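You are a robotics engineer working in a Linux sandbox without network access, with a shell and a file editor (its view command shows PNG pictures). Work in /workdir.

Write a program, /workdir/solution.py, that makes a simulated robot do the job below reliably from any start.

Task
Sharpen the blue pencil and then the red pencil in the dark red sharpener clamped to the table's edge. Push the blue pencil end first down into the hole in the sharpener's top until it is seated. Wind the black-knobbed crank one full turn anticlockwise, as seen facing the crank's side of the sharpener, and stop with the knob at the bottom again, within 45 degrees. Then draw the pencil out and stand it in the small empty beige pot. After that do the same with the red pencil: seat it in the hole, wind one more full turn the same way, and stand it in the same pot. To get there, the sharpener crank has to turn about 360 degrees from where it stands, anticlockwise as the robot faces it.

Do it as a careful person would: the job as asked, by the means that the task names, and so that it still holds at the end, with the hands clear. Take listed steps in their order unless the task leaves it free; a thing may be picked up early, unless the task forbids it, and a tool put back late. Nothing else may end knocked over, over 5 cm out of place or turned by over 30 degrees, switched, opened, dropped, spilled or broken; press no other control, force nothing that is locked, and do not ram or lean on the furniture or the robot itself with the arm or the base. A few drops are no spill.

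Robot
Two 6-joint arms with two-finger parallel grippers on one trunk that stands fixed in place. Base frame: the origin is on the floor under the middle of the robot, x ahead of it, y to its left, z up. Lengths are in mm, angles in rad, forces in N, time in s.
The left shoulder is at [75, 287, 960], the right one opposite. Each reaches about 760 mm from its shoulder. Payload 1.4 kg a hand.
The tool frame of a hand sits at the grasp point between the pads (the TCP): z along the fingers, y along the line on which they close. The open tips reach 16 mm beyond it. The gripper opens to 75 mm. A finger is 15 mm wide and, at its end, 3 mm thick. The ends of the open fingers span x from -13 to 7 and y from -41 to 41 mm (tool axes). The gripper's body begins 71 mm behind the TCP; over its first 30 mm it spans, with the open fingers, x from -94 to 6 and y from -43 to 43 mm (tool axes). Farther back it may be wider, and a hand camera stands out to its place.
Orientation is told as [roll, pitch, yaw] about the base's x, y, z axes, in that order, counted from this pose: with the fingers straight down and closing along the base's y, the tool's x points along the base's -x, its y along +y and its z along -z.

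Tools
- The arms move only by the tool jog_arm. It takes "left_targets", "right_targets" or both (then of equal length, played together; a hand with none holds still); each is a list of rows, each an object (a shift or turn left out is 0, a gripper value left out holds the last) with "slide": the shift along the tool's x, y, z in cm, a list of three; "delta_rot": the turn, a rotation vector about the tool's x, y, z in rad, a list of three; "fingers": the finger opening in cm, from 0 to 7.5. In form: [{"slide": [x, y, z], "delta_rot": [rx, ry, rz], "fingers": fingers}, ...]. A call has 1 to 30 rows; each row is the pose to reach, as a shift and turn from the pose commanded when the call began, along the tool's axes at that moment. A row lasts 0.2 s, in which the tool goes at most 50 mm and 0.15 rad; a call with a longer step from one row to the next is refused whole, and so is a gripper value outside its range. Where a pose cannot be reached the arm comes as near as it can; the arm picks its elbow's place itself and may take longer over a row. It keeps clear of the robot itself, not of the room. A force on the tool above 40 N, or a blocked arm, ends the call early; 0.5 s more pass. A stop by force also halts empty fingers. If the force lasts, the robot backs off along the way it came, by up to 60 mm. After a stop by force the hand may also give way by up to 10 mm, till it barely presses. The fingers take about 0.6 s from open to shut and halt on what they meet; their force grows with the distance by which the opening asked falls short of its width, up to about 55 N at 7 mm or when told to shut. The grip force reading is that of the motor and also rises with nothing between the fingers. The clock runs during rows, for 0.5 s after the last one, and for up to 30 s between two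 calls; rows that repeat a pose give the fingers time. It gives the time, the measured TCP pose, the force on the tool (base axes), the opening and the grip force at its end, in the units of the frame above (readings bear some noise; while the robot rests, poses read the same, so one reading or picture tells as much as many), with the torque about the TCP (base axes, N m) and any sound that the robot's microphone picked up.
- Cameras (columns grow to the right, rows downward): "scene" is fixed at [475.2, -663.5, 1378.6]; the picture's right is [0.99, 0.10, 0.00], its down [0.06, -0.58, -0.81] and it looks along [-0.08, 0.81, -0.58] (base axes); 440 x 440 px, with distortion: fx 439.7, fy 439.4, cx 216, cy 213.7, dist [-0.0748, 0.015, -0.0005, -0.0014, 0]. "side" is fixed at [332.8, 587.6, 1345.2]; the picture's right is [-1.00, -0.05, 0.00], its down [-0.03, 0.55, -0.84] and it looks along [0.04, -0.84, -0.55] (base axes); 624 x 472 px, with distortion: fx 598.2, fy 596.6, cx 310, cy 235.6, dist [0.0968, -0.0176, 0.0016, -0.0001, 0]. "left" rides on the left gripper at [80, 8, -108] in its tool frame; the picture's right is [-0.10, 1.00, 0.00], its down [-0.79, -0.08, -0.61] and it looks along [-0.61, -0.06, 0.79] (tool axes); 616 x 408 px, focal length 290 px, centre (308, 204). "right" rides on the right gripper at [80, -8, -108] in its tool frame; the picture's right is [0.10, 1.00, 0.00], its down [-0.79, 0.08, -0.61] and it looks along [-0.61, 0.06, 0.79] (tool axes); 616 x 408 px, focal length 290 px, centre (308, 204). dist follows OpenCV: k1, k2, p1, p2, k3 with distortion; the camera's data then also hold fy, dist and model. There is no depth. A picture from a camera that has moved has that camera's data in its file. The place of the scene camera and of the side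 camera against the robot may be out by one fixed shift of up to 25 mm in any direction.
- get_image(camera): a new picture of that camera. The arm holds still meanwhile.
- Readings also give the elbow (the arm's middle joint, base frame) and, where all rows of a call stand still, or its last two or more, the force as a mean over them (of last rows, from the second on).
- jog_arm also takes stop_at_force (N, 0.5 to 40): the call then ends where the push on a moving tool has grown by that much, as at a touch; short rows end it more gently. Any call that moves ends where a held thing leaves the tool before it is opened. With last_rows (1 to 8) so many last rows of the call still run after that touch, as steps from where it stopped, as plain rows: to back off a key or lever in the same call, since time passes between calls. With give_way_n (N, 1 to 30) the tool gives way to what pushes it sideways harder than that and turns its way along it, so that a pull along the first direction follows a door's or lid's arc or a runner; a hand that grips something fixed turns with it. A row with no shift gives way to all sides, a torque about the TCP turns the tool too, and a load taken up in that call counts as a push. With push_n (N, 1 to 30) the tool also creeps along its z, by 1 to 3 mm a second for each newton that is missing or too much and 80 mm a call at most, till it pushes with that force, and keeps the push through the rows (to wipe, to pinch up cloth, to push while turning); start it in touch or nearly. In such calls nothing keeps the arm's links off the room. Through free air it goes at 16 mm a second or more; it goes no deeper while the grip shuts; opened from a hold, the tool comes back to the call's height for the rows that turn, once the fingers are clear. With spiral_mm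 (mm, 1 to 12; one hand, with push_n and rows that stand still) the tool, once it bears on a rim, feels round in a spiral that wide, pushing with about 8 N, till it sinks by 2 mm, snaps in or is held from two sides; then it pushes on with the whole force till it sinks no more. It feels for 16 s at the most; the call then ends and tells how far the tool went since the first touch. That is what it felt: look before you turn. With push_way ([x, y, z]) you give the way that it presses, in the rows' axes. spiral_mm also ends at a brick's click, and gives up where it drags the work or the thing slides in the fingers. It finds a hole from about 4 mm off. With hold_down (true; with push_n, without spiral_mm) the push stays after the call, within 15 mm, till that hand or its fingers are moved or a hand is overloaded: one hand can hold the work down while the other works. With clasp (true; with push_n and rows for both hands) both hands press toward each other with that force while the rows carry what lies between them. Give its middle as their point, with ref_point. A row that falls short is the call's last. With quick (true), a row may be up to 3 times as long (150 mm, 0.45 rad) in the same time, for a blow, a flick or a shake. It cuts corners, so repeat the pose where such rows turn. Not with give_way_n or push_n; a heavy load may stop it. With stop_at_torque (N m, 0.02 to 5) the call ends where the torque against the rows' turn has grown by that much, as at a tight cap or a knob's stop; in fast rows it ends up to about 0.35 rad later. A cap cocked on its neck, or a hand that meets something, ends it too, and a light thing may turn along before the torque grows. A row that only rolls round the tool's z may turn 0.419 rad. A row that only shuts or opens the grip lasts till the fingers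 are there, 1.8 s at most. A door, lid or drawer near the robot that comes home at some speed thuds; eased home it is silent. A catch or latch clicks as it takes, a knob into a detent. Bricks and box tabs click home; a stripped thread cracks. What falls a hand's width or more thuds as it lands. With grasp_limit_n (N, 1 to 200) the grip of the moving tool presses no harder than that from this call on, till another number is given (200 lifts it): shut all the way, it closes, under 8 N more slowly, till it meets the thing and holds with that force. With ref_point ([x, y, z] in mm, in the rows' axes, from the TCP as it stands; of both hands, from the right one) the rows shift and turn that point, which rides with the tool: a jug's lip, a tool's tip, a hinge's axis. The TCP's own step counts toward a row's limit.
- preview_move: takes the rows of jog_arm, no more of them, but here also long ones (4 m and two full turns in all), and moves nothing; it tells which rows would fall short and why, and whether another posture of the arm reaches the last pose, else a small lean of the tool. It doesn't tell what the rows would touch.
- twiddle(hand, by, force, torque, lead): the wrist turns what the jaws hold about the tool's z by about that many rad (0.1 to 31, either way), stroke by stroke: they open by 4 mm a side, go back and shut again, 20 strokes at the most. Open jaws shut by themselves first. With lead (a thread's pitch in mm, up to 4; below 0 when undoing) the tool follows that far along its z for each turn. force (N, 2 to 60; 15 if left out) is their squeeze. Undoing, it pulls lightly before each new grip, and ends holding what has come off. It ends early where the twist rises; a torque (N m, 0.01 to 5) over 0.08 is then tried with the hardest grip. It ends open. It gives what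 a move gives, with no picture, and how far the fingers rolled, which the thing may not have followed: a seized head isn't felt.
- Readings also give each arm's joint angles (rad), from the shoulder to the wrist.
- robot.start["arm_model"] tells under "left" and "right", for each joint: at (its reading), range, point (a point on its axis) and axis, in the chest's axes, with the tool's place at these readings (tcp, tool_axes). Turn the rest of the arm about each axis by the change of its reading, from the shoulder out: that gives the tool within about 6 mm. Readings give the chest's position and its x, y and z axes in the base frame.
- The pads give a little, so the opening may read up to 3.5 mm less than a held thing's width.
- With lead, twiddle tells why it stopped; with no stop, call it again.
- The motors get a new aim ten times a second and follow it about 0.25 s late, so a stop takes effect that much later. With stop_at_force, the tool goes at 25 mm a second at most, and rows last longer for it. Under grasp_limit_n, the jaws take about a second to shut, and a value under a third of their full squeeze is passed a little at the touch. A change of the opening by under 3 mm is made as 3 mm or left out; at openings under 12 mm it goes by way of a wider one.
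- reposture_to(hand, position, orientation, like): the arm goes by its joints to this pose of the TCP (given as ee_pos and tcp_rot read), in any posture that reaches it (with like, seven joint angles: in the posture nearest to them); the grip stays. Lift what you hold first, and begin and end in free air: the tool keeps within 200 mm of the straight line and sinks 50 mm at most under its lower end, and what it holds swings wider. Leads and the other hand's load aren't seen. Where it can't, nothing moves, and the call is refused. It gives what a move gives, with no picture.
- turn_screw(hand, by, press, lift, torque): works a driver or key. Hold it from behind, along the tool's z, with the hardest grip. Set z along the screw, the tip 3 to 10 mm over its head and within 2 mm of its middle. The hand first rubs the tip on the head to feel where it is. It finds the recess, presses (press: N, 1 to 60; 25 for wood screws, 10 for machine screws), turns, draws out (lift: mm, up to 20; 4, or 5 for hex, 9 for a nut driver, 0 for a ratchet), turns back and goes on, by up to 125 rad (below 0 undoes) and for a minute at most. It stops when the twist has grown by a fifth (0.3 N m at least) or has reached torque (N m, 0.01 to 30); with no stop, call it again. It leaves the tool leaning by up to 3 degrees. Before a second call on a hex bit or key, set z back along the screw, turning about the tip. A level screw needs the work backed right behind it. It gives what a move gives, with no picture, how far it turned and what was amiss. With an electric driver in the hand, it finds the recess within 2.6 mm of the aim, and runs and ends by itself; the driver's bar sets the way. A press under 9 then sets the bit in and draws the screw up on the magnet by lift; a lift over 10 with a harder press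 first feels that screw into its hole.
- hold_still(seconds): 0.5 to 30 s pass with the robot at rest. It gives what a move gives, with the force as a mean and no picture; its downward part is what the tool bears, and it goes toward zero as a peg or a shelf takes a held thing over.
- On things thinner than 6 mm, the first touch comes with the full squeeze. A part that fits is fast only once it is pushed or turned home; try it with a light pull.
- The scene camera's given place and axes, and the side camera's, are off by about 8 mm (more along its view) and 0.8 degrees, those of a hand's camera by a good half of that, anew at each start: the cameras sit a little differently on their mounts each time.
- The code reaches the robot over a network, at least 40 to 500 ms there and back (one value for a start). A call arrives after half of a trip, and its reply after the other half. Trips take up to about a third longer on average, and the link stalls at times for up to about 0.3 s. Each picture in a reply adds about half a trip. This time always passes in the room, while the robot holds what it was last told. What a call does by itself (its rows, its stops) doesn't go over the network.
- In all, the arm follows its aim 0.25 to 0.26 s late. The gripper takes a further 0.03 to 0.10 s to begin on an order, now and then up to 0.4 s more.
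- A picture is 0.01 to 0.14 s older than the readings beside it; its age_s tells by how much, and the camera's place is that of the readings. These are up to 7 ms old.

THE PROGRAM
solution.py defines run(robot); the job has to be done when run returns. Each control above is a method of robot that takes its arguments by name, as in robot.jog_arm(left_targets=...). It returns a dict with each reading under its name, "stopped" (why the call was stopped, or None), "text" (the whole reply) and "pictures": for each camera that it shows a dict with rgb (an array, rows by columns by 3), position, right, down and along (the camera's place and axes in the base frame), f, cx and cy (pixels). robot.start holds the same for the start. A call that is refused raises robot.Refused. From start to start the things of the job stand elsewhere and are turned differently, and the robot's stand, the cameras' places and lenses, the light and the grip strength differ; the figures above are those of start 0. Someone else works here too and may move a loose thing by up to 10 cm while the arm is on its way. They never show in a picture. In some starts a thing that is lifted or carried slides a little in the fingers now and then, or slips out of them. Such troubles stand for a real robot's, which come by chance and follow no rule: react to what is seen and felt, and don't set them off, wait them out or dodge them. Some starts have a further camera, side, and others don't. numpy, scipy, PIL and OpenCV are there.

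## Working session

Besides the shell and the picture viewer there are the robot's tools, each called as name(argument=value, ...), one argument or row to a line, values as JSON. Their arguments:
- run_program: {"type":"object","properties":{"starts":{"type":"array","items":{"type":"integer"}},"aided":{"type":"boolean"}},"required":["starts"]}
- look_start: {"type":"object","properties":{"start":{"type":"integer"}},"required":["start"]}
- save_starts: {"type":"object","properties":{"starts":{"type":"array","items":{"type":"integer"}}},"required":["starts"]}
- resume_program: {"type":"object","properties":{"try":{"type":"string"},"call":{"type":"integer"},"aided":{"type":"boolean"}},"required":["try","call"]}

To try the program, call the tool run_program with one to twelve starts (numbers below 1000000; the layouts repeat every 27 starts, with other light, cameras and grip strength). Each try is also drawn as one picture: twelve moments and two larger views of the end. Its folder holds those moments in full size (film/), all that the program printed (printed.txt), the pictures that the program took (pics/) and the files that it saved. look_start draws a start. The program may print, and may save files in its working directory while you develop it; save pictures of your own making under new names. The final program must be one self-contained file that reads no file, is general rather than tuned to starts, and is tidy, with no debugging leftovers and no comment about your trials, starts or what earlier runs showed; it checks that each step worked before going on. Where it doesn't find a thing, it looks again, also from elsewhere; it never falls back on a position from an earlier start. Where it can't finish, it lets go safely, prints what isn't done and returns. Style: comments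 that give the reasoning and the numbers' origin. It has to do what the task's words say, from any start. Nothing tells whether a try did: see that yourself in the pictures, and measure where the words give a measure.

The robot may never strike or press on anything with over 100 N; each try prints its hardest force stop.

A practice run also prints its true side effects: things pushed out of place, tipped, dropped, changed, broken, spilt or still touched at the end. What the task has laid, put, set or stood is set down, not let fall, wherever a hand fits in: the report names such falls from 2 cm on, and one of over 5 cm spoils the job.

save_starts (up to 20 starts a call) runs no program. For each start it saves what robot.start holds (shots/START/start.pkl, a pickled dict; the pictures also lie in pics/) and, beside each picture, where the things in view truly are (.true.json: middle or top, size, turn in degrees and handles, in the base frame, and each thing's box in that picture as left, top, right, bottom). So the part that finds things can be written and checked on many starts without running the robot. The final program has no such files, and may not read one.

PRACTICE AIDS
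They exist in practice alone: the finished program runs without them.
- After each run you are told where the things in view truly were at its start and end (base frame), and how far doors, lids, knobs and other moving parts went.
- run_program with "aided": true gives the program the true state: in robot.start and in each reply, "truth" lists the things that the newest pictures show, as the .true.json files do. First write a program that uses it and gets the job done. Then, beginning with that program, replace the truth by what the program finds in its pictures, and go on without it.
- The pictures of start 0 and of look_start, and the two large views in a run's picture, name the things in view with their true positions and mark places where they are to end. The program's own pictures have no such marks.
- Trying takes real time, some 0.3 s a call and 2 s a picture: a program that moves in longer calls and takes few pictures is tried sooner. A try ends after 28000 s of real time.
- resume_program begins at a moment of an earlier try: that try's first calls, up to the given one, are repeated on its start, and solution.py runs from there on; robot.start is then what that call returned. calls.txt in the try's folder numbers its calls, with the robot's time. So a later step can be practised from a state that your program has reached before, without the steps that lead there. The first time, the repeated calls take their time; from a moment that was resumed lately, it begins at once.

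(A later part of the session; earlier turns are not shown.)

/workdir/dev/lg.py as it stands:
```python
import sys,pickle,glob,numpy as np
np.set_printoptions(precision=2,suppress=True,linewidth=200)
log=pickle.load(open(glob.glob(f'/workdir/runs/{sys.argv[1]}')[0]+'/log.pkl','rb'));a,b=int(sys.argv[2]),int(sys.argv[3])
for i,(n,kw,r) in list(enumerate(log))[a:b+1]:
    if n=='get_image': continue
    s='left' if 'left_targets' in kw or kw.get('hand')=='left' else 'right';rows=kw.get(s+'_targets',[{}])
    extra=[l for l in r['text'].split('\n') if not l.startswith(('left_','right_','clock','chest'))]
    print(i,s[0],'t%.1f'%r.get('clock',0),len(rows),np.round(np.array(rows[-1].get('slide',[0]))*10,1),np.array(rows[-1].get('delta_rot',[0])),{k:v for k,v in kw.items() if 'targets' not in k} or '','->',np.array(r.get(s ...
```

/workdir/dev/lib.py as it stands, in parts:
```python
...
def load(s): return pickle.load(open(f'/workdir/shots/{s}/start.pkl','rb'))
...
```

run_program(
  starts=[6,0],
  aided=true,
)

```text
start 6: the program ran to its end; ended at 537 s after 341 calls; force stops 0; side effects: none; picture: runs/009_start6/film.png
truly, at the start (base frame, mm): new colour pencil middle [399.0, 16.0, 753.0], turned -146.0 degrees; sharpener hole top [480.0, 75.0, 812.0], turned -180.0 degrees; sharpener crank middle [424.0, 75.0, 780.0], turned to 0.0 degrees (shut -7200.0, open 7200.0); brush pot middle [479.0, -19.0, 790.0], turned -53.0 degrees; new colour pencil middle [344.0, -83.0, 753.0], turned -59.0 degrees; ink pad lid middle [350.0, -250.0, 760.0], turned to 180.0 degrees (shut 0.0, open 180.0); shavings drawer middle [480.0, 70.0, 763.0], slid to 0.0 (shut 0.0, open 50.0); ink pad middle [425.0, -250.0, 756.0], turned -180.0 degrees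; glue pump middle [570.0, -244.0, 916.0], slid to -0.0 (shut 0.0, open 13.0); glue pump bottle middle [570.0, -230.0, 817.0], turned 0.0 degrees; sponge middle [370.0, -450.0, 766.0]
truly, at the end (base frame, mm): new colour pencil middle [507.0, -16.0, 841.0], turned 12.0 degrees; sharpener hole top [480.0, 75.0, 812.0], turned -180.0 degrees; sharpener crank middle [424.0, 74.0, 780.0], turned to 722.5 degrees (shut -7200.0, open 7200.0); brush pot middle [479.0, -19.0, 790.0], turned -53.0 degrees; new colour pencil middle [479.0, 9.0, 840.0], turned 83.0 degrees; glue pump middle [570.0, -244.0, 916.0], slid to -0.0 (shut 0.0, open 13.0); ink pad lid middle [350.0, -250.0, 760.0], turned to 180.0 degrees (shut 0.0, open 180.0); ink pad middle [425.0, -250.0, 756.0], turned -180.0 degrees; glue pump bottle middle [570.0, -230.0, 817.0], turned 0.0 degrees; sponge middle [370.0, -450.0, 766.0]; shavings drawer middle [480.0, 70.0, 763.0], slid to 0.0 (shut 0.0, open 50.0); rubber stamp middle [580.0, -470.0, 788.0], turned -170.0 degrees
truly, parts that move: sharpener crank turns from -7200 (shut) to 7200 (open) degrees: 0 at the start, 0 to 722.5 on the way, 722.5 at the end; ink pad lid turns from 0 (shut) to 180 (open) degrees: 180 at the start, 180 to 180 on the way, 180 at the end; shavings drawer slides from 0 (shut) to 50 (open) mm: 0 at the start, 0 to 0 on the way, 0 at the end; glue pump slides from 0 (shut) to 13 (open) mm: -0 at the start, -0 to -0 on the way, -0 at the end; dryer switch slides from 0 (shut) to 9 (open) mm: 0 at the start, 0 to 0 on the way, 0 at the end
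Trying again: the blue pencil was not seen in the hand.
Trying again: the blue pencil is not where it was.

start 0: the program ran to its end; ended at 531 s after 308 calls; force stops 0; side effects: none; picture: runs/009_start0/film.png
truly, at the start (base frame, mm): new colour pencil middle [449.0, -34.0, 753.0], turned -146.0 degrees; sharpener hole top [530.0, 25.0, 812.0], turned 180.0 degrees; sharpener crank middle [474.0, 25.0, 780.0], turned to 0.0 degrees (shut -7200.0, open 7200.0); brush pot middle [675.0, -122.0, 790.0], turned -64.0 degrees; new colour pencil middle [394.0, -133.0, 753.0], turned -59.0 degrees; ink pad lid middle [400.0, -300.0, 760.0], turned to 180.0 degrees (shut 0.0, open 180.0); shavings drawer middle [530.0, 19.0, 763.0], slid to 0.0 (shut 0.0, open 50.0); ink pad middle [475.0, -300.0, 756.0], turned 180.0 degrees; glue pump middle [620.0, -294.0, 916.0], slid to -0.0 (shut 0.0, open 13.0)
truly, at the end (base frame, mm): new colour pencil middle [693.0, -106.0, 830.0], turned 115.0 degrees; sharpener hole top [530.0, 25.0, 812.0], turned 180.0 degrees; sharpener crank middle [474.0, 25.0, 780.0], turned to 720.2 degrees (shut -7200.0, open 7200.0); brush pot middle [675.0, -122.0, 790.0], turned -64.0 degrees; new colour pencil middle [657.0, -101.0, 841.0], turned 98.0 degrees; ink pad lid middle [400.0, -300.0, 760.0], turned to 180.0 degrees (shut 0.0, open 180.0); glue pump middle [620.0, -294.0, 916.0], slid to -0.0 (shut 0.0, open 13.0); ink pad middle [475.0, -300.0, 756.0], turned 180.0 degrees; glue pump bottle middle [620.0, -280.0, 817.0], turned 0.0 degrees; sponge middle [420.0, -500.0, 766.0]; shavings drawer middle [530.0, 19.0, 763.0], slid to 0.0 (shut 0.0, open 50.0); rubber stamp middle [630.0, -520.0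, 788.0], turned -170.0 degrees
truly, parts that move: sharpener crank turns from -7200 (shut) to 7200 (open) degrees: 0 at the start, 0 to 720.3 on the way, 720.2 at the end; ink pad lid turns from 0 (shut) to 180 (open) degrees: 180 at the start, 180 to 180 on the way, 180 at the end; shavings drawer slides from 0 (shut) to 50 (open) mm: 0 at the start, 0 to 0 on the way, 0 at the end; glue pump slides from 0 (shut) to 13 (open) mm: -0 at the start, -0 to -0 on the way, -0 at the end; dryer switch slides from 0 (shut) to 9 (open) mm: 0 at the start, 0 to 0 on the way, 0 at the end
```

```bash
cd /workdir; grep -v "votes" runs/009_start6/notes.txt | cut -c1-200 | head -150
```

```text
8    pencil blue [-0.5 -0.5] {scene0:[-0.0 -0.1] right1:[0.0 -0.0] left2:[0.0 -0.0] side3:[0.2 0.3] left4:[-0.3 -0.2] right5:[-0.1 -0.1] left6:[0.2 0.1]}
8    pencil red [-2.5 2.5] {scene0:[-0.1 -0.1] right1:[0.0 -0.1] left2:[-0.1 -0.1] side3:[-0.2 -0.1] left4:[0.4 0.5] left6:[-0.3 -0.3]}
8 survey 749.8 [474.7 77.9 849.2] [-66.0 -1.0 -76.5] [475.0 -16.2 828.6] {blue:[[387.5 105.4 753.4] [401.3 -69.1 753.3]] red:[[283.4 -13.6 753.5] [397.0 -146.7 753.5]]}
8 plan left 0.18 0.28 [[95.6 0.1 32.9] [-76.8 0.1 2.6]]
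8 plan right 0.07 0.04 [[105.1 0.0 55.2] [-59.3 0.0 -4.6]]
8 travel right [2.0] ends 1.00 1.00
9 travel left [-6.1 -2.5 -11.3 -98.0 -98.0 -4.5 -98.0] ends 0.86 0.26
11    pencil blue [15.5 0.5] {left0:[0.0 0.0]}
11 relook 20 [-0.1 -0.5 -0.0 0.0 -0.5 -0.0] [11.1 12.4 -63.3]
13    pencil blue [18.5 0.5] {left0:[0.0 -0.0]}
13 relook 8 [-0.0 -0.5 -0.0 0.1 -0.5 -0.0] [5.9 4.8 -18.1]
16 down [0.4 -0.8 -0.8] [-3.4 5.3 2.5]
17 grip 6.3 58.3 [96.5 -0.3 33.1 -75.6 -0.8 1.2]
19 STOPPED stopped in row 7 (left hand): the held thing left the tool; the commanded pose is now the measured one
19 hover 1.00 [474.7 77.9 811.2] [0.0 0.0 1.0] -50.0
19 travel left [-0.7 -15.9 -98.0 -98.0 -98.0 -98.0 -98.0] ends 0.54 1.00
20 watch right 60.0 60.0 0.80
20 travel right [2.0] ends 1.00 0.80
22 watch right 5.0 10.0 1.00
22 travel right [-1.8 -3.2 -1.1 -6.5 -98.0 0.7] ends 0.93 1.00
26 TROUBLE the blue pencil was not seen in the hand
26 travel left [-0.1 -3.4 -12.6 -98.0 -98.0 -3.2 -31.6] ends 1.00 1.00
27 travel right [2.0] ends 1.00 1.00
32    pencil blue [0.5 1.5] {left0:[-0.1 -0.1] right1:[-0.0 -0.1] scene2:[-0.1 -0.1] side3:[0.1 0.3]}
32 found see_lying [388.1 87.9 753.4 402.6 -86.5 753.4]
32 plan left 0.34 0.43 [[110.3 0.1 35.4] [-62.0 0.1 5.1]]
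32 plan right 0.44 0.33 [[105.1 -0.0 55.1] [-59.3 0.0 -4.7]]
32 travel right [1.4] ends 1.00 -0.05
34    pencil blue [27.5 0.5] {right0:[0.0 -0.0]}
34 relook 20 [0.0 -0.5 -0.0 -0.1 -0.5 -0.0] [13.9 6.2 -58.4]
36    pencil blue [86.5 42.5] {right0:[0.0 0.0]}
37 TROUBLE the blue pencil is not where it was
37 travel left [2.5] ends 1.00 1.00
38 travel right [2.0] ends -0.04 1.00
43    pencil blue [0.5 0.5] {left0:[-0.1 0.1] right1:[-0.1 -0.2] scene2:[-0.1 -0.1] side3:[0.2 0.2]}
43 found see_lying [403.4 3.2 753.4 417.9 -171.2 753.4]
43 plan left 0.09 0.53 [[67.0 0.3 13.8] [-108.0 0.3 13.8]]
43 plan right 1.27 0.95 [[81.0 -0.0 28.9] [-91.3 -0.0 -1.5]]
43 travel right [2.0] ends 1.00 0.92
45    pencil blue [10.5 1.5] {right0:[0.0 0.0]}
45 relook 20 [0.1 -1.5 0.0 0.2 -1.5 0.0] [4.3 6.6 -61.8]
47    pencil blue [7.5 -0.5] {right0:[0.0 -0.0]}
47 relook 8 [-0.1 0.5 -0.0 -0.1 0.5 -0.0] [4.0 -0.7 -19.0]
50 down [-0.0 -0.2 -0.8] [-2.4 -1.1 4.4]
51 grip 6.6 59.1 [80.7 -1.0 28.3 -91.6 -0.6 -2.4]
53 hover 1.00 [474.7 77.9 811.2] [0.0 0.0 1.0] 40.0
53 travel right [2.0] ends 1.00 1.00
54 watch left -70.0 -70.0 1.00
54 travel left [2.0] ends 1.00 1.00
56 watch left -15.0 -20.0 1.00
56 travel left [2.0] ends 1.00 1.00
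60    pencil blue [-1.5 -3.5] {left0:[-0.2 -0.5] left1:[0.1 0.6] scene2:[-0.1 0.2] side3:[-0.2 0.1]}
60 held [2.6 6.5 -0.4 2.6 4.7 -0.3] tip [471.4 82.4 902.7] top [1.3 -0.8 175.0]
60    est-truth [0.3 -0.8 -2.0] tilt 180 z [905.0 1080.0]
62    down 26 [0.4 0.4 1.2] [2.6 2.9 1.4] 6.6
63    down 20 [-0.4 -0.4 -0.3] [-0.3 -1.2 2.9] 6.6
66    pencil blue [0.5 -0.5] {left0:[0.1 0.4] scene1:[0.1 0.4] side2:[0.1 0.3]}
66 held [0.0 -0.6 0.0 -0.1 0.1 0.5] tip [474.7 77.0 868.9] top [-0.3 -1.1 175.0]
66    est-truth [0.9 -0.4 -0.8] tilt 180 z [871.0 1046.0]
67    down 15 [0.7 -0.2 -0.7] [-2.2 -1.7 2.7] 6.6
68    down 11 [0.0 -0.5 1.5] [0.5 -0.2 2.4] 6.6
71    pencil blue [0.5 -1.5] {left0:[0.1 0.4] scene1:[0.1 0.3] side2:[0.0 0.2]}
71 held [0.5 -0.6 -0.1 0.5 -0.5 0.1] tip [475.0 76.9 861.2] top [-0.2 -0.9 175.0]
71    est-truth [0.2 -0.5 -1.5] tilt 180 z [864.0 1039.0]
72    down 7 [0.7 -0.2 0.1] [-0.2 -0.2 2.4] 6.6
73    down 3 [0.1 0.0 -1.0] [0.5 0.1 2.0] 6.6
74    down -1 [0.4 -0.3 0.4] [-1.4 -1.5 2.0] 6.6
75    down -6 [-1.3 -0.3 -0.5] [0.7 0.4 1.5] 6.6
76    down -14 [0.3 -0.3 -1.4] [-0.2 0.0 2.0] 6.6
77    down -22 [1.2 0.3 1.3] [-2.0 -1.8 3.6] 6.6
80    pencil blue [15.5 -1.5] {left0:[0.0 0.4] scene1:[0.2 0.4] side2:[-0.0 0.2]}
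80 held [1.5 0.0 0.0 1.5 0.2 0.3] tip [475.7 78.0 826.9] top [0.0 -0.4 175.0]
80    est-truth [0.1 -0.1 -2.7] tilt 180 z [830.0 1005.0]
81    down -30 [0.1 1.0 0.7] [1.0 0.5 2.2] 6.6
82    down -38.0 [0.2 0.4 1.2] [-0.1 -0.2 2.8] 6.6
83    down -44.0 [0.6 1.5 3.6] [0.9 0.4 3.0] 6.6
84    down -44.0 [1.3 1.5 3.4] [-0.3 -0.7 4.6] 6.6
91    pencil blue [43.5 3.5] {left0:[0.6 0.9] right1:[-1.3 -1.0] scene2:[0.6 0.8] side3:[0.0 0.6]}
91    pencil blue [40.5 -0.5] {left0:[0.6 0.9] right1:[-1.2 -1.0] scene2:[0.6 0.8] side3:[0.0 0.6]}
91 standing [1.6 -0.4 -35.0] [1.8 -0.4] [2.5 -0.4 140.0]
91    est-truth [0.1 -1.4 3.5] tilt 180 z [812.0 987.0]
91 travel right [2.0] ends 1.00 1.00
92 travel left [2.0] ends 1.00 1.00
95 knob 0.00 [0.0 0.0 0.5] 35.5 0.00
99    grip 15.0 [-4.5 -0.1 8.2]
100    stroke 60.0 60.6 15.0 [-0.8 0.3 0.1 -0.0 -0.0 0.0] [2.2 -2.5 -0.9] [-0.5 -0.7 0.2]
105 knob 60.6 [0.0 0.0 0.0] 36.0 61.2
109    grip 15.0 [-1.9 -1.1 9.1]
110    stroke 59.9 60.1 15.0 [-2.5 2.0 -0.1 -0.0 -0.0 0.0] [-0.8 -1.3 2.9] [1.1 0.2 0.0]
115 knob 118.6 [0.0 0.0 -1.5] 35.3 119.5
119    grip 15.0 [-5.2 -0.3 7.9]
120    stroke 60.4 62.5 15.0 [0.1 1.1 0.4 -0.0 0.0 0.0] [1.6 -3.0 -0.7] [-0.5 0.5 -0.5]
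125 knob 177.9 [0.0 -2.0 0.0] 36.0 177.5
129    grip 15.4 [-5.8 -0.5 7.6]
130    stroke 60.7 61.1 15.4 [0.9 1.3 0.2 -0.0 0.0 0.0] [2.5 -2.6 2.1] [1.1 2.0 1.0]
135 knob 237.5 [0.0 -1.0 0.5] 35.4 237.1
139    grip 15.4 [-3.6 -1.8 8.2]
140    stroke 61.3 58.8 15.4 [-1.5 0.8 -0.2 -0.0 -0.0 0.0] [1.3 -1.0 2.1] [0.7 -0.2 -0.6]
145 knob 298.8 [0.0 -0.5 -1.5] 36.3 298.0
149    grip 15.0 [-4.1 -0.6 8.2]
150    stroke 61.2 59.2 15.0 [-1.5 0.9 0.1 -0.0 -0.0 0.0] [-2.5 -0.7 4.1] [1.8 -0.5 1.8]
155 knob 360.4 [0.0 -1.5 0.0] 36.0 360.7
156 plan left 1.59 1.00 [[96.0 0.0 101.0] [-27.7 0.0 -22.7]]
156 plan right 1.59 1.00 [[96.0 0.0 101.0] [-27.7 0.0 -22.7]]
156 travel left [2.0] ends 1.00 1.00
161    pencil blue [33.5 -5.5] {left0:[0.3 0.1] right1:[0.0 -0.2] scene2:[-0.3 0.1] side3:[0.1 0.3]}
161 draw [0.1 0.7 -5.5 -0.6 1.3 -5.5] -20.1
166 grip 6.6 58.5 [99.3 -0.6 99.7 -24.7 -0.6 -23.7]
168 hover 1.00 [481.0 -16.2 753.6] [0.2 0.0 1.0] -50.0
168 travel left [2.0] ends 1.00 1.00
169 watch right 20.0 20.0 1.00
169 travel right [2.0] ends 1.00 1.00
173    pencil blue [-4.5 -53.5] {right0:[-0.0 0.2] scene1:[-0.0 -0.1] side2:[0.0 -0.2]}
173 held [4.0 3.5 2.3 5.9 1.8 0.5] tip [485.2 -12.3 873.9] top [25.3 2.0 173.2]
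173    est-truth [0.2 0.8 -0.7] tilt 171 z [875.0 1049.0]
174 pot [0.0 0.8 0.0]
176    down 87.0 [-1.0 1.2 -4.4] [8.3 -4.3 3.2] 6.6
177    down 75.0 [0.8 -0.7 2.2] [6.0 -1.2 2.9] 6.6
178    down 55 [-3.5 1.2 -9.7] [10.5 -6.4 3.1] 6.6
179    down 30 [1.8 -2.1 8.1] [3.1 -1.4 1.1] 6.6
183 pot [0.0 0.0 0.0]
184    down 15 [-1.6 1.3 -3.9] [2.3 -1.0 1.2] 6.6
185    down 5 [1.1 -1.7 4.5] [1.2 -0.4 0.6] 6.6
186    down -2 [2.2 -1.5 4.2] [3.2 -1.0 2.2] 6.6
192    pencil blue [55.5 1.5] {left0:[0.2 0.1] right1:[-0.1 -0.2] scene2:[0.1 0.1] side3:[0.1 0.1]}
192    pencil blue [53.5 0.5] {left0:[0.1 0.1] right1:[-0.1 -0.2] scene2:[0.1 0.1] side3:[0.1 0.1]}
192 standing [6.4 -7.7 -73.0] [24.2 0.7] [47.6 11.8 95.9]
192    est-truth [0.3 -0.2 -1.2] tilt 165 z [756.0 927.0]
192 plan left 0.89 0.77 [[82.0 0.0 12.3] [-93.0 -0.0 12.3]]
192 plan right 1.40 1.00 [[95.8 0.0 31.4] [-76.5 0.0 1.0]]
192 travel left [-6.0 -5.1 -3.3 -98.0 -98.0 -2.9 -98.0] ends 0.04 1.00
193 travel right [2.0] ends 1.00 1.00
195    pencil red [13.5 1.5] {right0:[-0.0 -0.0]}
195 relook 20 [-1.0 1.1 0.0 -0.9 1.2 0.0] [14.2 -5.8 -60.4]
197    pencil red [21.5 0.5] {right0:[0.0 0.0]}
197 relook 8 [-0.3 0.4 0.0 -0.3 0.4 0.0] [4.5 1.2 -18.6]
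200 down [-2.1 -2.0 -0.8] [-1.9 -3.5 3.2]
201 grip 6.6 58.7 [95.6 0.5 30.6 -76.6 -0.6 -0.1]
203 hover 1.00 [474.7 77.9 811.2] [0.0 0.0 1.0] 40.0
203 travel right [2.0] ends 1.00 1.00
204 watch left -70.0 -70.0 0.90
204 travel left [2.0] ends 1.00 0.90
206 watch left -15.0 -20.0 1.00
206 travel left [-0.1 -2.5 1.3] ends 0.98 1.00
210    pencil red [-3.5 -16.5] {left0:[-0.1 0.5] left1:[0.0 0.2] scene2:[-0.0 0.1] side3:[0.2 0.5]}
210 held [3.6 3.1 -0.0 3.6 2.4 -0.2] tip [475.1 78.3 902.8] top [-1.4 0.4 175.0]
210    est-truth [0.7 -0.4 -1.9] tilt 1 z [906.0 1081.0]
212    down 26 [0.1 0.8 1.4] [1.1 1.2 1.8] 6.6
213    down 20 [-0.2 0.3 -0.7] [1.2 -0.1 1.7] 6.6
216    pencil red [-0.5 -0.5] {left0:[0.1 0.4] scene1:[0.0 -0.1] side2:[0.1 0.4]}
```

View /workdir/runs/009_start0/film.png

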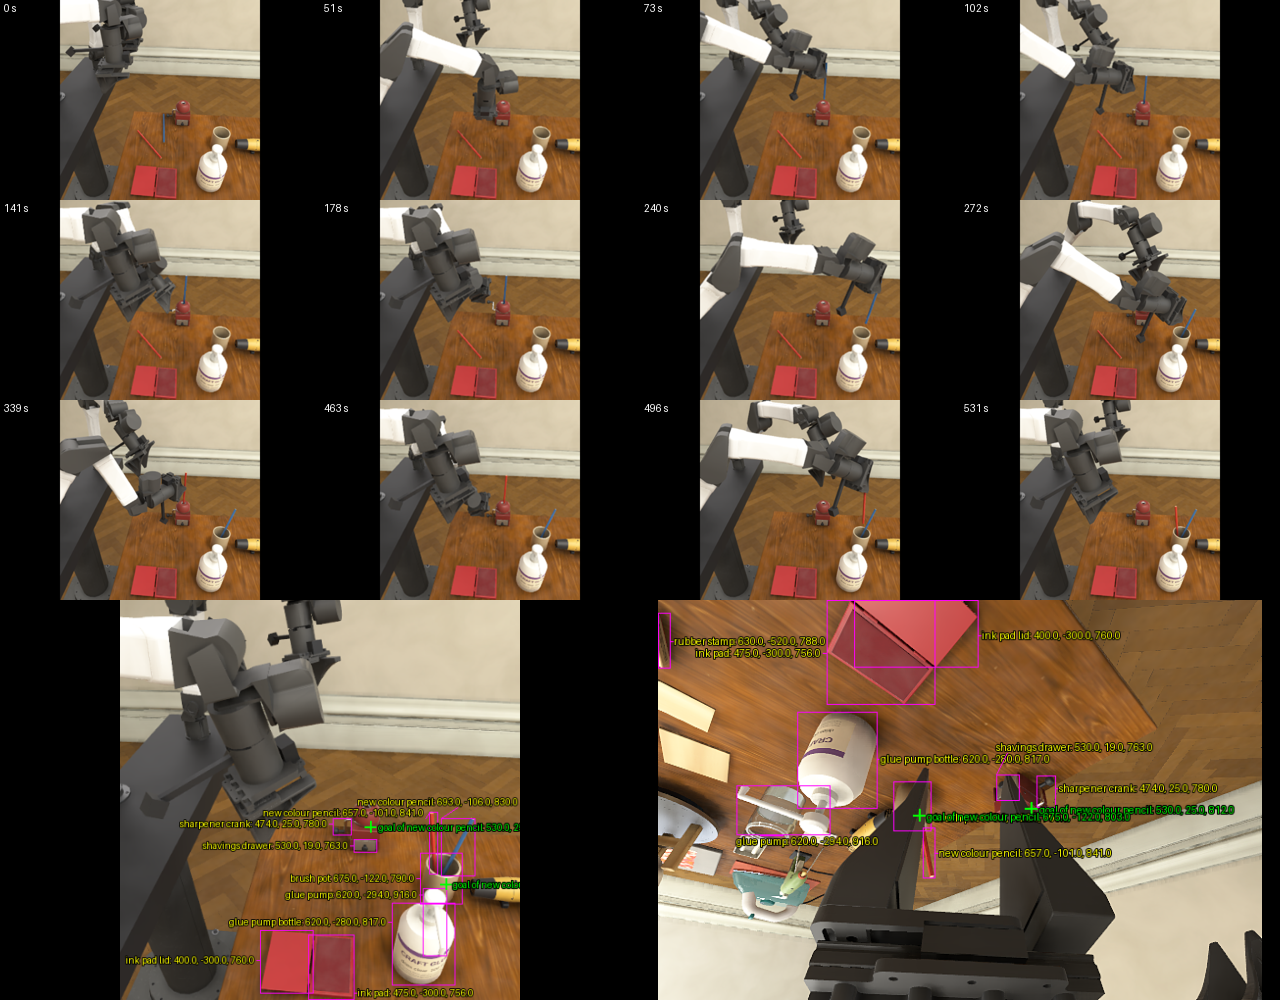

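```bash
cd /workdir/dev; python3 lg.py 009_start6 14 22 | cut -c1-330; grep -v "votes\|   pencil\|   down\|est-truth\|   grip\|   stroke" ../runs/009_start6/notes.txt | cut -c1-170 | tail -n +88; echo; grep -v "votes\|   pencil\|   down\|est-truth\|   grip\|   stroke\|knob" ../runs/009_start0/notes.txt | cut -c1-170
```

```text
14 l t38.8 2 [-4.6 -4.4 10.2] [-0. -0.  0.]  -> [391.1  -6.3 777.4] [ 0.88  1.07  1.06  1.04  1.8  -0.56] F [-5.2  6.3  1.5] 24.1 left joints allow a turn about the tool's z of: [1.396, -2.618]
15 l t39.8 1 [-2.5  0.8  2.9] [-0. -0.  0.]  -> [392.9  -8.  773.8] [ 0.88  1.08  1.05  1.03  1.8  -0.56] F [-7.9 10.7  1.8] 18.2 left joints allow a turn about the tool's z of: [1.396, -2.618]
16 l t40.7 1 [-0.9 -1.   4.1] [-0. -0. -0.]  -> [393.1  -9.1 771.7] [ 0.88  1.09  1.05  1.02  1.81 -0.56] F [-3.4  5.3  2.5] 18.2 left joints allow a turn about the tool's z of: [1.396, -2.618]
17 l t41.8 1 [0. 0. 0.] [-0. -0.  0.]  -> [393.5  -9.3 771.7] [ 0.88  1.09  1.05  1.02  1.81 -0.56] F [-2.9  4.6  2. ] 6.3 left joints allow a turn about the tool's z of: [1.396, -2.618]
18 l t44.0 7 [ 10.   13.1 -63.7] [-0.   -0.01 -0.01]  -> [391.   -5.4 822.7] [ 0.88  1.02  0.98  1.19  1.81 -0.56] F [-3.9  6.4 -1.9] 6.3 left joints allow a turn about the tool's z of: [1.396, -2.618]
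19 l t46.5 9 [ 16.3  13.  -79.3] [0.01 0.02 0.01]  -> [391.2  -3.8 883.3] [ 0.88  0.99  0.8   1.4   1.8  -0.56] F [ 0.2 -0.1  0.3] 0.0 left joints allow a turn about the tool's z of: [1.396, -2.618] heard: thud stopped in row 7 (left hand): the held thing left the tool; the commanded pose is now the measured one
20 l t50.5 15 [  95.   103.4 -104.8] [-0.22 -1.49 -0.64]  -> [ 464.5   80.7 1017.7] [ 0.31  0.03  2.3  -0.58  1.02 -0.08] F [ 3.4 -1.9  1.2] 0.0 left joints allow a turn about the tool's z of: [1.92, -2.094]
21 r t53.2 10 [-186.6  176.9  122.1] [-0.17 -0.36 -0.39]  -> [433.9 -15.6 944.3] [ 0.61  0.41  1.53  0.64  1.37 -0.38] F [-5.7 -3.6 -1.1] 74.9 right joints allow a turn about the tool's z of: [2.443, -1.571]
241 travel right [2.0] ends 1.00 1.00
242 travel left [2.0] ends 1.00 1.00
245 knob 361.2 [0.0 -0.5 0.0] 36.0 360.7
254 knob 420.7 [0.0 0.0 1.0] 35.5 421.3
264 knob 478.9 [0.0 0.5 -1.5] 34.8 480.1
274 knob 541.0 [0.0 -0.5 0.0] 36.0 539.8
284 knob 597.9 [0.0 -1.5 0.5] 35.0 596.9
294 knob 656.6 [0.0 0.0 0.5] 35.8 657.2
304 knob 722.7 [0.0 -2.0 0.0] 36.0 722.5
305 plan left 1.44 0.99 [[67.0 0.0 123.2] [-20.5 0.0 -28.3]]
305 plan right 1.25 0.95 [[96.0 0.0 101.0] [-27.7 0.0 -22.7]]
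305 travel left [-3.1 -3.2 -3.2 -2.5 -18.8 0.1] ends 1.00 0.81
310 draw [0.1 0.1 -4.5 -0.2 0.4 -4.5] -80.4
314 grip 6.6 59.2 [67.5 1.2 122.7 -19.5 0.7 -29.1]
315 hover 0.95 [475.0 -9.4 753.6] [0.0 0.2 1.0] -40.0
315 travel left [2.0] ends 0.26 0.89
316 watch right 30.0 30.0 0.92
316 travel right [1.4] ends 1.00 0.92
320 held [3.6 -1.0 3.1 3.0 -1.1 3.4] tip [471.5 -8.8 863.3] top [2.8 27.1 172.9]
321 pot [0.0 0.0 0.0]
330 pot [0.0 0.0 0.0]
339 standing [3.7 -2.3 -73.1] [0.3 23.1] [-4.0 55.1 92.1]
339 travel left [1.8] ends -0.07 1.00
340 travel right [2.0] ends 1.00 1.00

8 survey 747.9 [535.2 23.2 847.6] [-66.0 0.0 -77.0] [679.8 -125.0 827.9] {blue:[[447.4 50.9 751.5] [459.4 -123.7 751.4]] red:[[342.9 -68.1 751.0] [455.6 -202.0 751.3]]}
8 plan left 0.34 0.63 [[67.0 0.3 13.8] [-108.0 0.3 13.9]]
8 plan right 0.92 0.71 [[105.1 0.0 55.2] [-59.4 0.0 -4.6]]
8 travel left [2.0] ends 0.89 1.00
9 travel right [2.0] ends 1.00 0.71
11 relook 20 [0.1 -0.5 -0.0 -0.2 -0.5 -0.0] [21.4 6.2 -63.8]
13 relook 8 [-0.0 -0.5 -0.0 -0.0 -0.5 -0.0] [5.3 0.2 -19.3]
16 down [0.3 -0.2 -0.2] [-6.9 -2.8 4.3]
17 grip 6.5 54.9 [104.7 -1.0 54.8 -59.8 -0.1 -4.9]
19 hover 1.00 [535.2 23.2 809.6] [0.0 0.0 1.0] 40.0
19 travel right [2.0] ends 0.69 1.00
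20 watch left -70.0 -70.0 0.83
20 travel left [2.0] ends 1.00 0.83
22 watch left -15.0 -20.0 1.00
22 travel left [-1.5 0.5] ends 1.00 1.00
26 held [5.0 0.7 9.7 9.5 2.0 -1.5] tip [537.0 28.1 888.1] top [-6.8 -5.6 174.8]
32 held [-0.3 1.2 0.8 -0.2 0.9 0.4] tip [535.7 23.9 867.7] top [-3.6 -3.2 174.9]
37 held [0.1 -0.2 -0.2 0.1 -0.2 -0.2] tip [535.2 22.1 856.6] top [-3.7 -3.1 174.9]
46 held [0.6 -1.4 -0.2 0.6 -0.9 -0.1] tip [536.7 22.5 824.8] top [-4.3 -2.1 174.9]
57 standing [0.8 -0.2 -33.0] [0.9 -0.2] [1.3 -0.1 142.0]
57 travel right [2.0] ends 1.00 1.00
58 travel left [2.0] ends 1.00 1.00
121 plan left 1.01 1.00 [[132.2 0.0 38.2] [-36.8 0.0 -7.1]]
121 plan right 1.34 1.00 [[132.2 0.0 38.2] [-36.8 0.0 -7.1]]
121 travel left [2.0] ends 1.00 1.00
122 travel right [2.0] ends 1.00 1.00
127 draw [0.0 1.0 0.5 -0.3 0.6 0.5] -10.0
131 grip 6.0 55.1 [132.7 0.2 38.9 -36.4 -0.8 -6.3]
133 hover 1.00 [684.0 -120.8 752.9] [0.1 0.1 1.0] 30.0
133 travel right [2.0] ends 1.00 1.00
134 watch left -40.0 -40.0 1.00
134 travel left [2.0] ends 1.00 1.00
138 held [2.8 1.4 3.1 2.6 1.0 3.7] tip [687.0 -121.8 873.9] top [19.7 20.3 172.7]
139 pot [0.0 0.0 0.0]
148 pot [0.8 0.0 -0.0]
157 standing [-14.3 -17.8 -66.7] [15.4 17.5] [49.9 58.5 77.1]
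157 plan left -2.82 -1.89 [[91.1 0.0 -17.9] [-73.5 0.0 41.7]]
157 plan right 1.40 1.00 [[97.0 0.0 12.9] [-78.0 0.0 12.6]]
157 travel left [2.0] ends 1.00 1.00
158 travel right [2.0] ends 1.00 1.00
160 relook 20 [0.1 -0.5 0.0 -0.6 -1.1 0.0] [3.9 1.7 -62.8]
162 relook 8 [0.7 -1.4 0.0 0.9 -1.2 0.0] [0.3 -0.1 -21.7]
165 down [0.1 0.5 1.6] [-0.9 0.0 6.0]
166 grip 6.5 54.7 [97.1 0.2 14.3 -77.9 1.4 14.0]
168 hover 1.00 [535.2 23.2 809.6] [0.0 0.0 1.0] 50.0
168 travel right [2.0] ends 1.00 1.00
169 watch left -60.0 -60.0 1.00
169 travel left [2.0] ends 1.00 1.00
171 watch left -5.0 -10.0 1.00
171 travel left [0.6] ends 1.00 1.00
175 held [10.0 -0.9 -2.9 10.0 0.2 -0.3] tip [529.5 20.7 891.5] top [3.0 2.6 175.0]
181 held [-0.5 0.1 -0.4 -0.5 -0.1 -0.2] tip [535.5 22.3 868.0] top [-2.5 -0.2 175.0]
186 held [-0.5 -1.0 -0.1 -0.5 -1.0 0.1] tip [535.6 22.2 858.6] top [-2.1 0.2 175.0]
195 held [0.5 -0.9 -0.3 0.5 -0.6 -0.0] tip [535.2 21.9 824.3] top [-2.0 0.7 175.0]
206 standing [0.9 0.2 -32.0] [1.0 0.3] [1.4 0.6 143.0]
206 travel right [2.0] ends 0.42 1.00
207 travel left [2.0] ends 1.00 1.00
271 plan left 0.78 1.00 [[132.2 0.0 38.2] [-36.8 0.0 -7.1]]
271 plan right 1.01 1.00 [[118.2 0.0 72.0] [-33.3 0.0 -15.5]]
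271 travel left [2.0] ends 1.00 1.00
272 travel right [2.0] ends 1.00 1.00
277 draw [-0.1 1.0 -2.5 -0.4 0.6 -2.5] -10.1
281 grip 6.7 55.3 [116.7 -0.1 71.8 -34.6 -1.1 -16.1]
282 hover 1.00 [676.4 -120.8 752.9] [-0.1 0.1 1.0] 40.0
282 travel right [2.0] ends 1.00 1.00
283 watch left -30.0 -40.0 1.00
283 travel left [2.0] ends 1.00 1.00
287 held [7.0 -0.8 2.9 6.6 -0.6 3.5] tip [677.7 -121.4 870.7] top [-21.2 20.9 172.4]
288 pot [0.0 0.0 -0.0]
297 pot [0.0 0.0 -0.0]
306 standing [-1.6 5.4 -72.0] [-15.8 19.1] [-34.9 37.6 96.7]
306 travel left [2.0] ends 1.00 1.00
307 travel right [2.0] ends 1.00 1.00
```

```bash
cd /workdir/dev; awk '$1>=138 && $1<=157' ../runs/009_start0/notes.txt | cut -c1-170; awk '$1>=287 && $1<=306' ../runs/009_start0/notes.txt | grep "down\|truth" | cut -c1-170; python3 lg.py 009_start0 149 153 | cut -c1-200; python3 - <<'E'
import pickle
log=pickle.load(open('/workdir/runs/009_start0/log.pkl','rb'))
import numpy as np
t=[r.get('clock') for n,k,r in log]
prev=0
big=[]
for i,(n,k,r) in enumerate(log):
    c=r.get('clock')
    if c is None: continue
    if c-prev>5: big.append((i,n,round(c-prev,1)))
    prev=c
print(big)
print([x for x in log[-3][2].get('truth',[]) if 'pot' in x['name'] or 'pencil' in x['name']])
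E
```

```text
138    pencil blue [-3.5 -7.5] {left0:[0.0 0.3] scene1:[-0.1 0.1] side2:[-0.1 -0.2]}
138 held [2.8 1.4 3.1 2.6 1.0 3.7] tip [687.0 -121.8 873.9] top [19.7 20.3 172.7]
138    est-truth [-0.4 -0.8 0.7] tilt 171 z [875.0 1049.0]
139    pot votes [0.7 0.6 0.6 0.0]
139 pot [0.0 0.0 0.0]
141    down 87.0 [-1.8 0.4 2.8] [-6.9 -1.5 -0.8] 6.0
142    down 75.0 [5.2 2.3 7.7] [0.1 0.2 2.6] 6.0
143    down 55 [-0.5 0.9 -3.8] [-3.0 -0.6 1.1] 6.0
144    down 30 [0.6 -0.7 2.8] [-4.7 -1.6 1.0] 6.0
148    pot votes [0.6 -0.0 0.6 0.5]
148 pot [0.8 0.0 -0.0]
149    down 15 [1.4 0.7 1.2] [0.6 0.5 1.4] 6.0
150    down 5 [0.8 -0.6 -0.8] [1.6 0.7 3.2] 6.0
151    down -2 [1.2 1.5 3.7] [0.8 0.2 2.9] 6.0
157    pencil blue [77.5 9.5] {left0:[-0.1 0.2] right1:[0.2 -0.1] scene2:[-0.2 0.1] side3:[0.0 -0.1]}
157    pencil blue [68.5 0.5] {left0:[-0.2 0.2] right1:[0.2 -0.2] scene2:[-0.2 0.1] side3:[0.1 -0.1]}
157 standing [-14.3 -17.8 -66.7] [15.4 17.5] [49.9 58.5 77.1]
157    est-truth [2.2 1.1 5.5] tilt 146 z [755.0 905.0]
157 plan left -2.82 -1.89 [[91.1 0.0 -17.9] [-73.5 0.0 41.7]]
157 plan right 1.40 1.00 [[97.0 0.0 12.9] [-78.0 0.0 12.6]]
157 travel left [2.0] ends 1.00 1.00
287    est-truth [-0.1 -1.1 -1.6] tilt 170 z [874.0 1048.0]
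290    down 87.0 [0.6 0.1 3.7] [-0.6 2.0 1.9] 6.7
291    down 75.0 [1.7 0.9 -0.3] [-0.2 -0.8 1.3] 6.7
292    down 55 [-0.8 -0.3 -0.8] [1.1 0.2 2.9] 6.7
293    down 30 [2.0 0.1 0.8] [0.2 0.3 1.0] 6.7
298    down 15 [0.2 -0.2 0.5] [-0.8 0.5 1.1] 6.7
299    down 5 [-0.2 -0.9 -0.1] [0.3 0.4 2.6] 6.7
300    down -2 [-0.2 0.2 -0.4] [0.6 -1.1 1.9] 6.7
306    est-truth [-35.9 4.3 12.6] tilt 145 z [755.0 905.0]
306    est-truth [0.1 -0.7 1.6] tilt 165 z [756.0 927.0]
149 r t261.6 4 [16.3  0.3  7.2] [ 0. -0. -0.]  -> [ 692.5 -105.5  911. ] [ 0.24  0.89  1.23 -0.12  1.31 -0.08] F [0.6 0.5 1.4] 6.0 right joints allow a turn about the tool's z of: [2.094, -1.92]
150 r t263.1 3 [10.8 -0.3  3.2] [ 0. -0. -0.]  -> [ 691.9 -106.9  899.1] [ 0.24  0.9   1.26 -0.15  1.31 -0.08] F [1.6 0.7 3.2] 6.0 right joints allow a turn about the tool's z of: [2.094, -1.92]
151 r t264.4 2 [5.8 0.7 2.2] [ 0. -0. -0.]  -> [ 691.3 -105.   896.7] [ 0.24  0.9   1.27 -0.18  1.31 -0.08] F [0.8 0.2 2.9] 6.0 right joints allow a turn about the tool's z of: [2.094, -1.92]
152 r t265.7 1 [0. 0. 0.] [0. 0. 0.]  -> [ 691.2 -104.7  895.8] [ 0.24  0.9   1.27 -0.18  1.31 -0.08] F [-0.3 -0.6  2.8] 40.1 right joints allow a turn about the tool's z of: [2.094, -1.92]
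153 r t268.0 7 [ -9.9   2.2 -72.8] [ 0.   -0.02 -0.  ]  -> [ 635.3 -133.6  914.8] [ 0.21  0.65  1.63 -0.27  1.28 -0.09] F [ 1.7  1.  -1.5] 40.1 right joints allow a turn about the tool's z of: [2.094,
[(9, 'jog_arm', 21.8), (20, 'jog_arm', 5.6), (23, 'jog_arm', 5.1), (58, 'jog_arm', 7.5), (128, 'jog_arm', 6.0), (140, 'jog_arm', 5.8), (149, 'jog_arm', 6.1), (158, 'jog_arm', 8.5), (169, 'jog_arm', 5.2), (176, 'jog_arm', 7.0), (187, 'jog_arm', 5.2), (207, 'jog_arm', 8.0), (278, 'jog_arm', 7.1), (289, 'jog_arm', 6.6), (298, 'jog_arm', 6.0), (307, 'jog_arm', 8.4)]
[{'name': 'new colour pencil', 'centre': [693.0, -106.0, 830.0], 'size': [7.0, 8.0, 175.0], 'yaw': 115.0, 'tilt': 145, 'foot_top_z': [755.0, 905.0]}, {'name': 'brush pot', 'centre': [675.0, -122.0, 790.0], 'size': [66.0, 66.0, 80.0], 'yaw': -64.0, 'tilt': 0, 'foot_top_z': [750.0, 830.0]}, {'name': 'new colour pencil', 'centre': [657.0, -101.0, 841.0], 'size': [7.0, 8.0, 175.0], 'yaw': 98.0, 'tilt': 165, 'foot_top_z': [756.0, 927.0]}]
```

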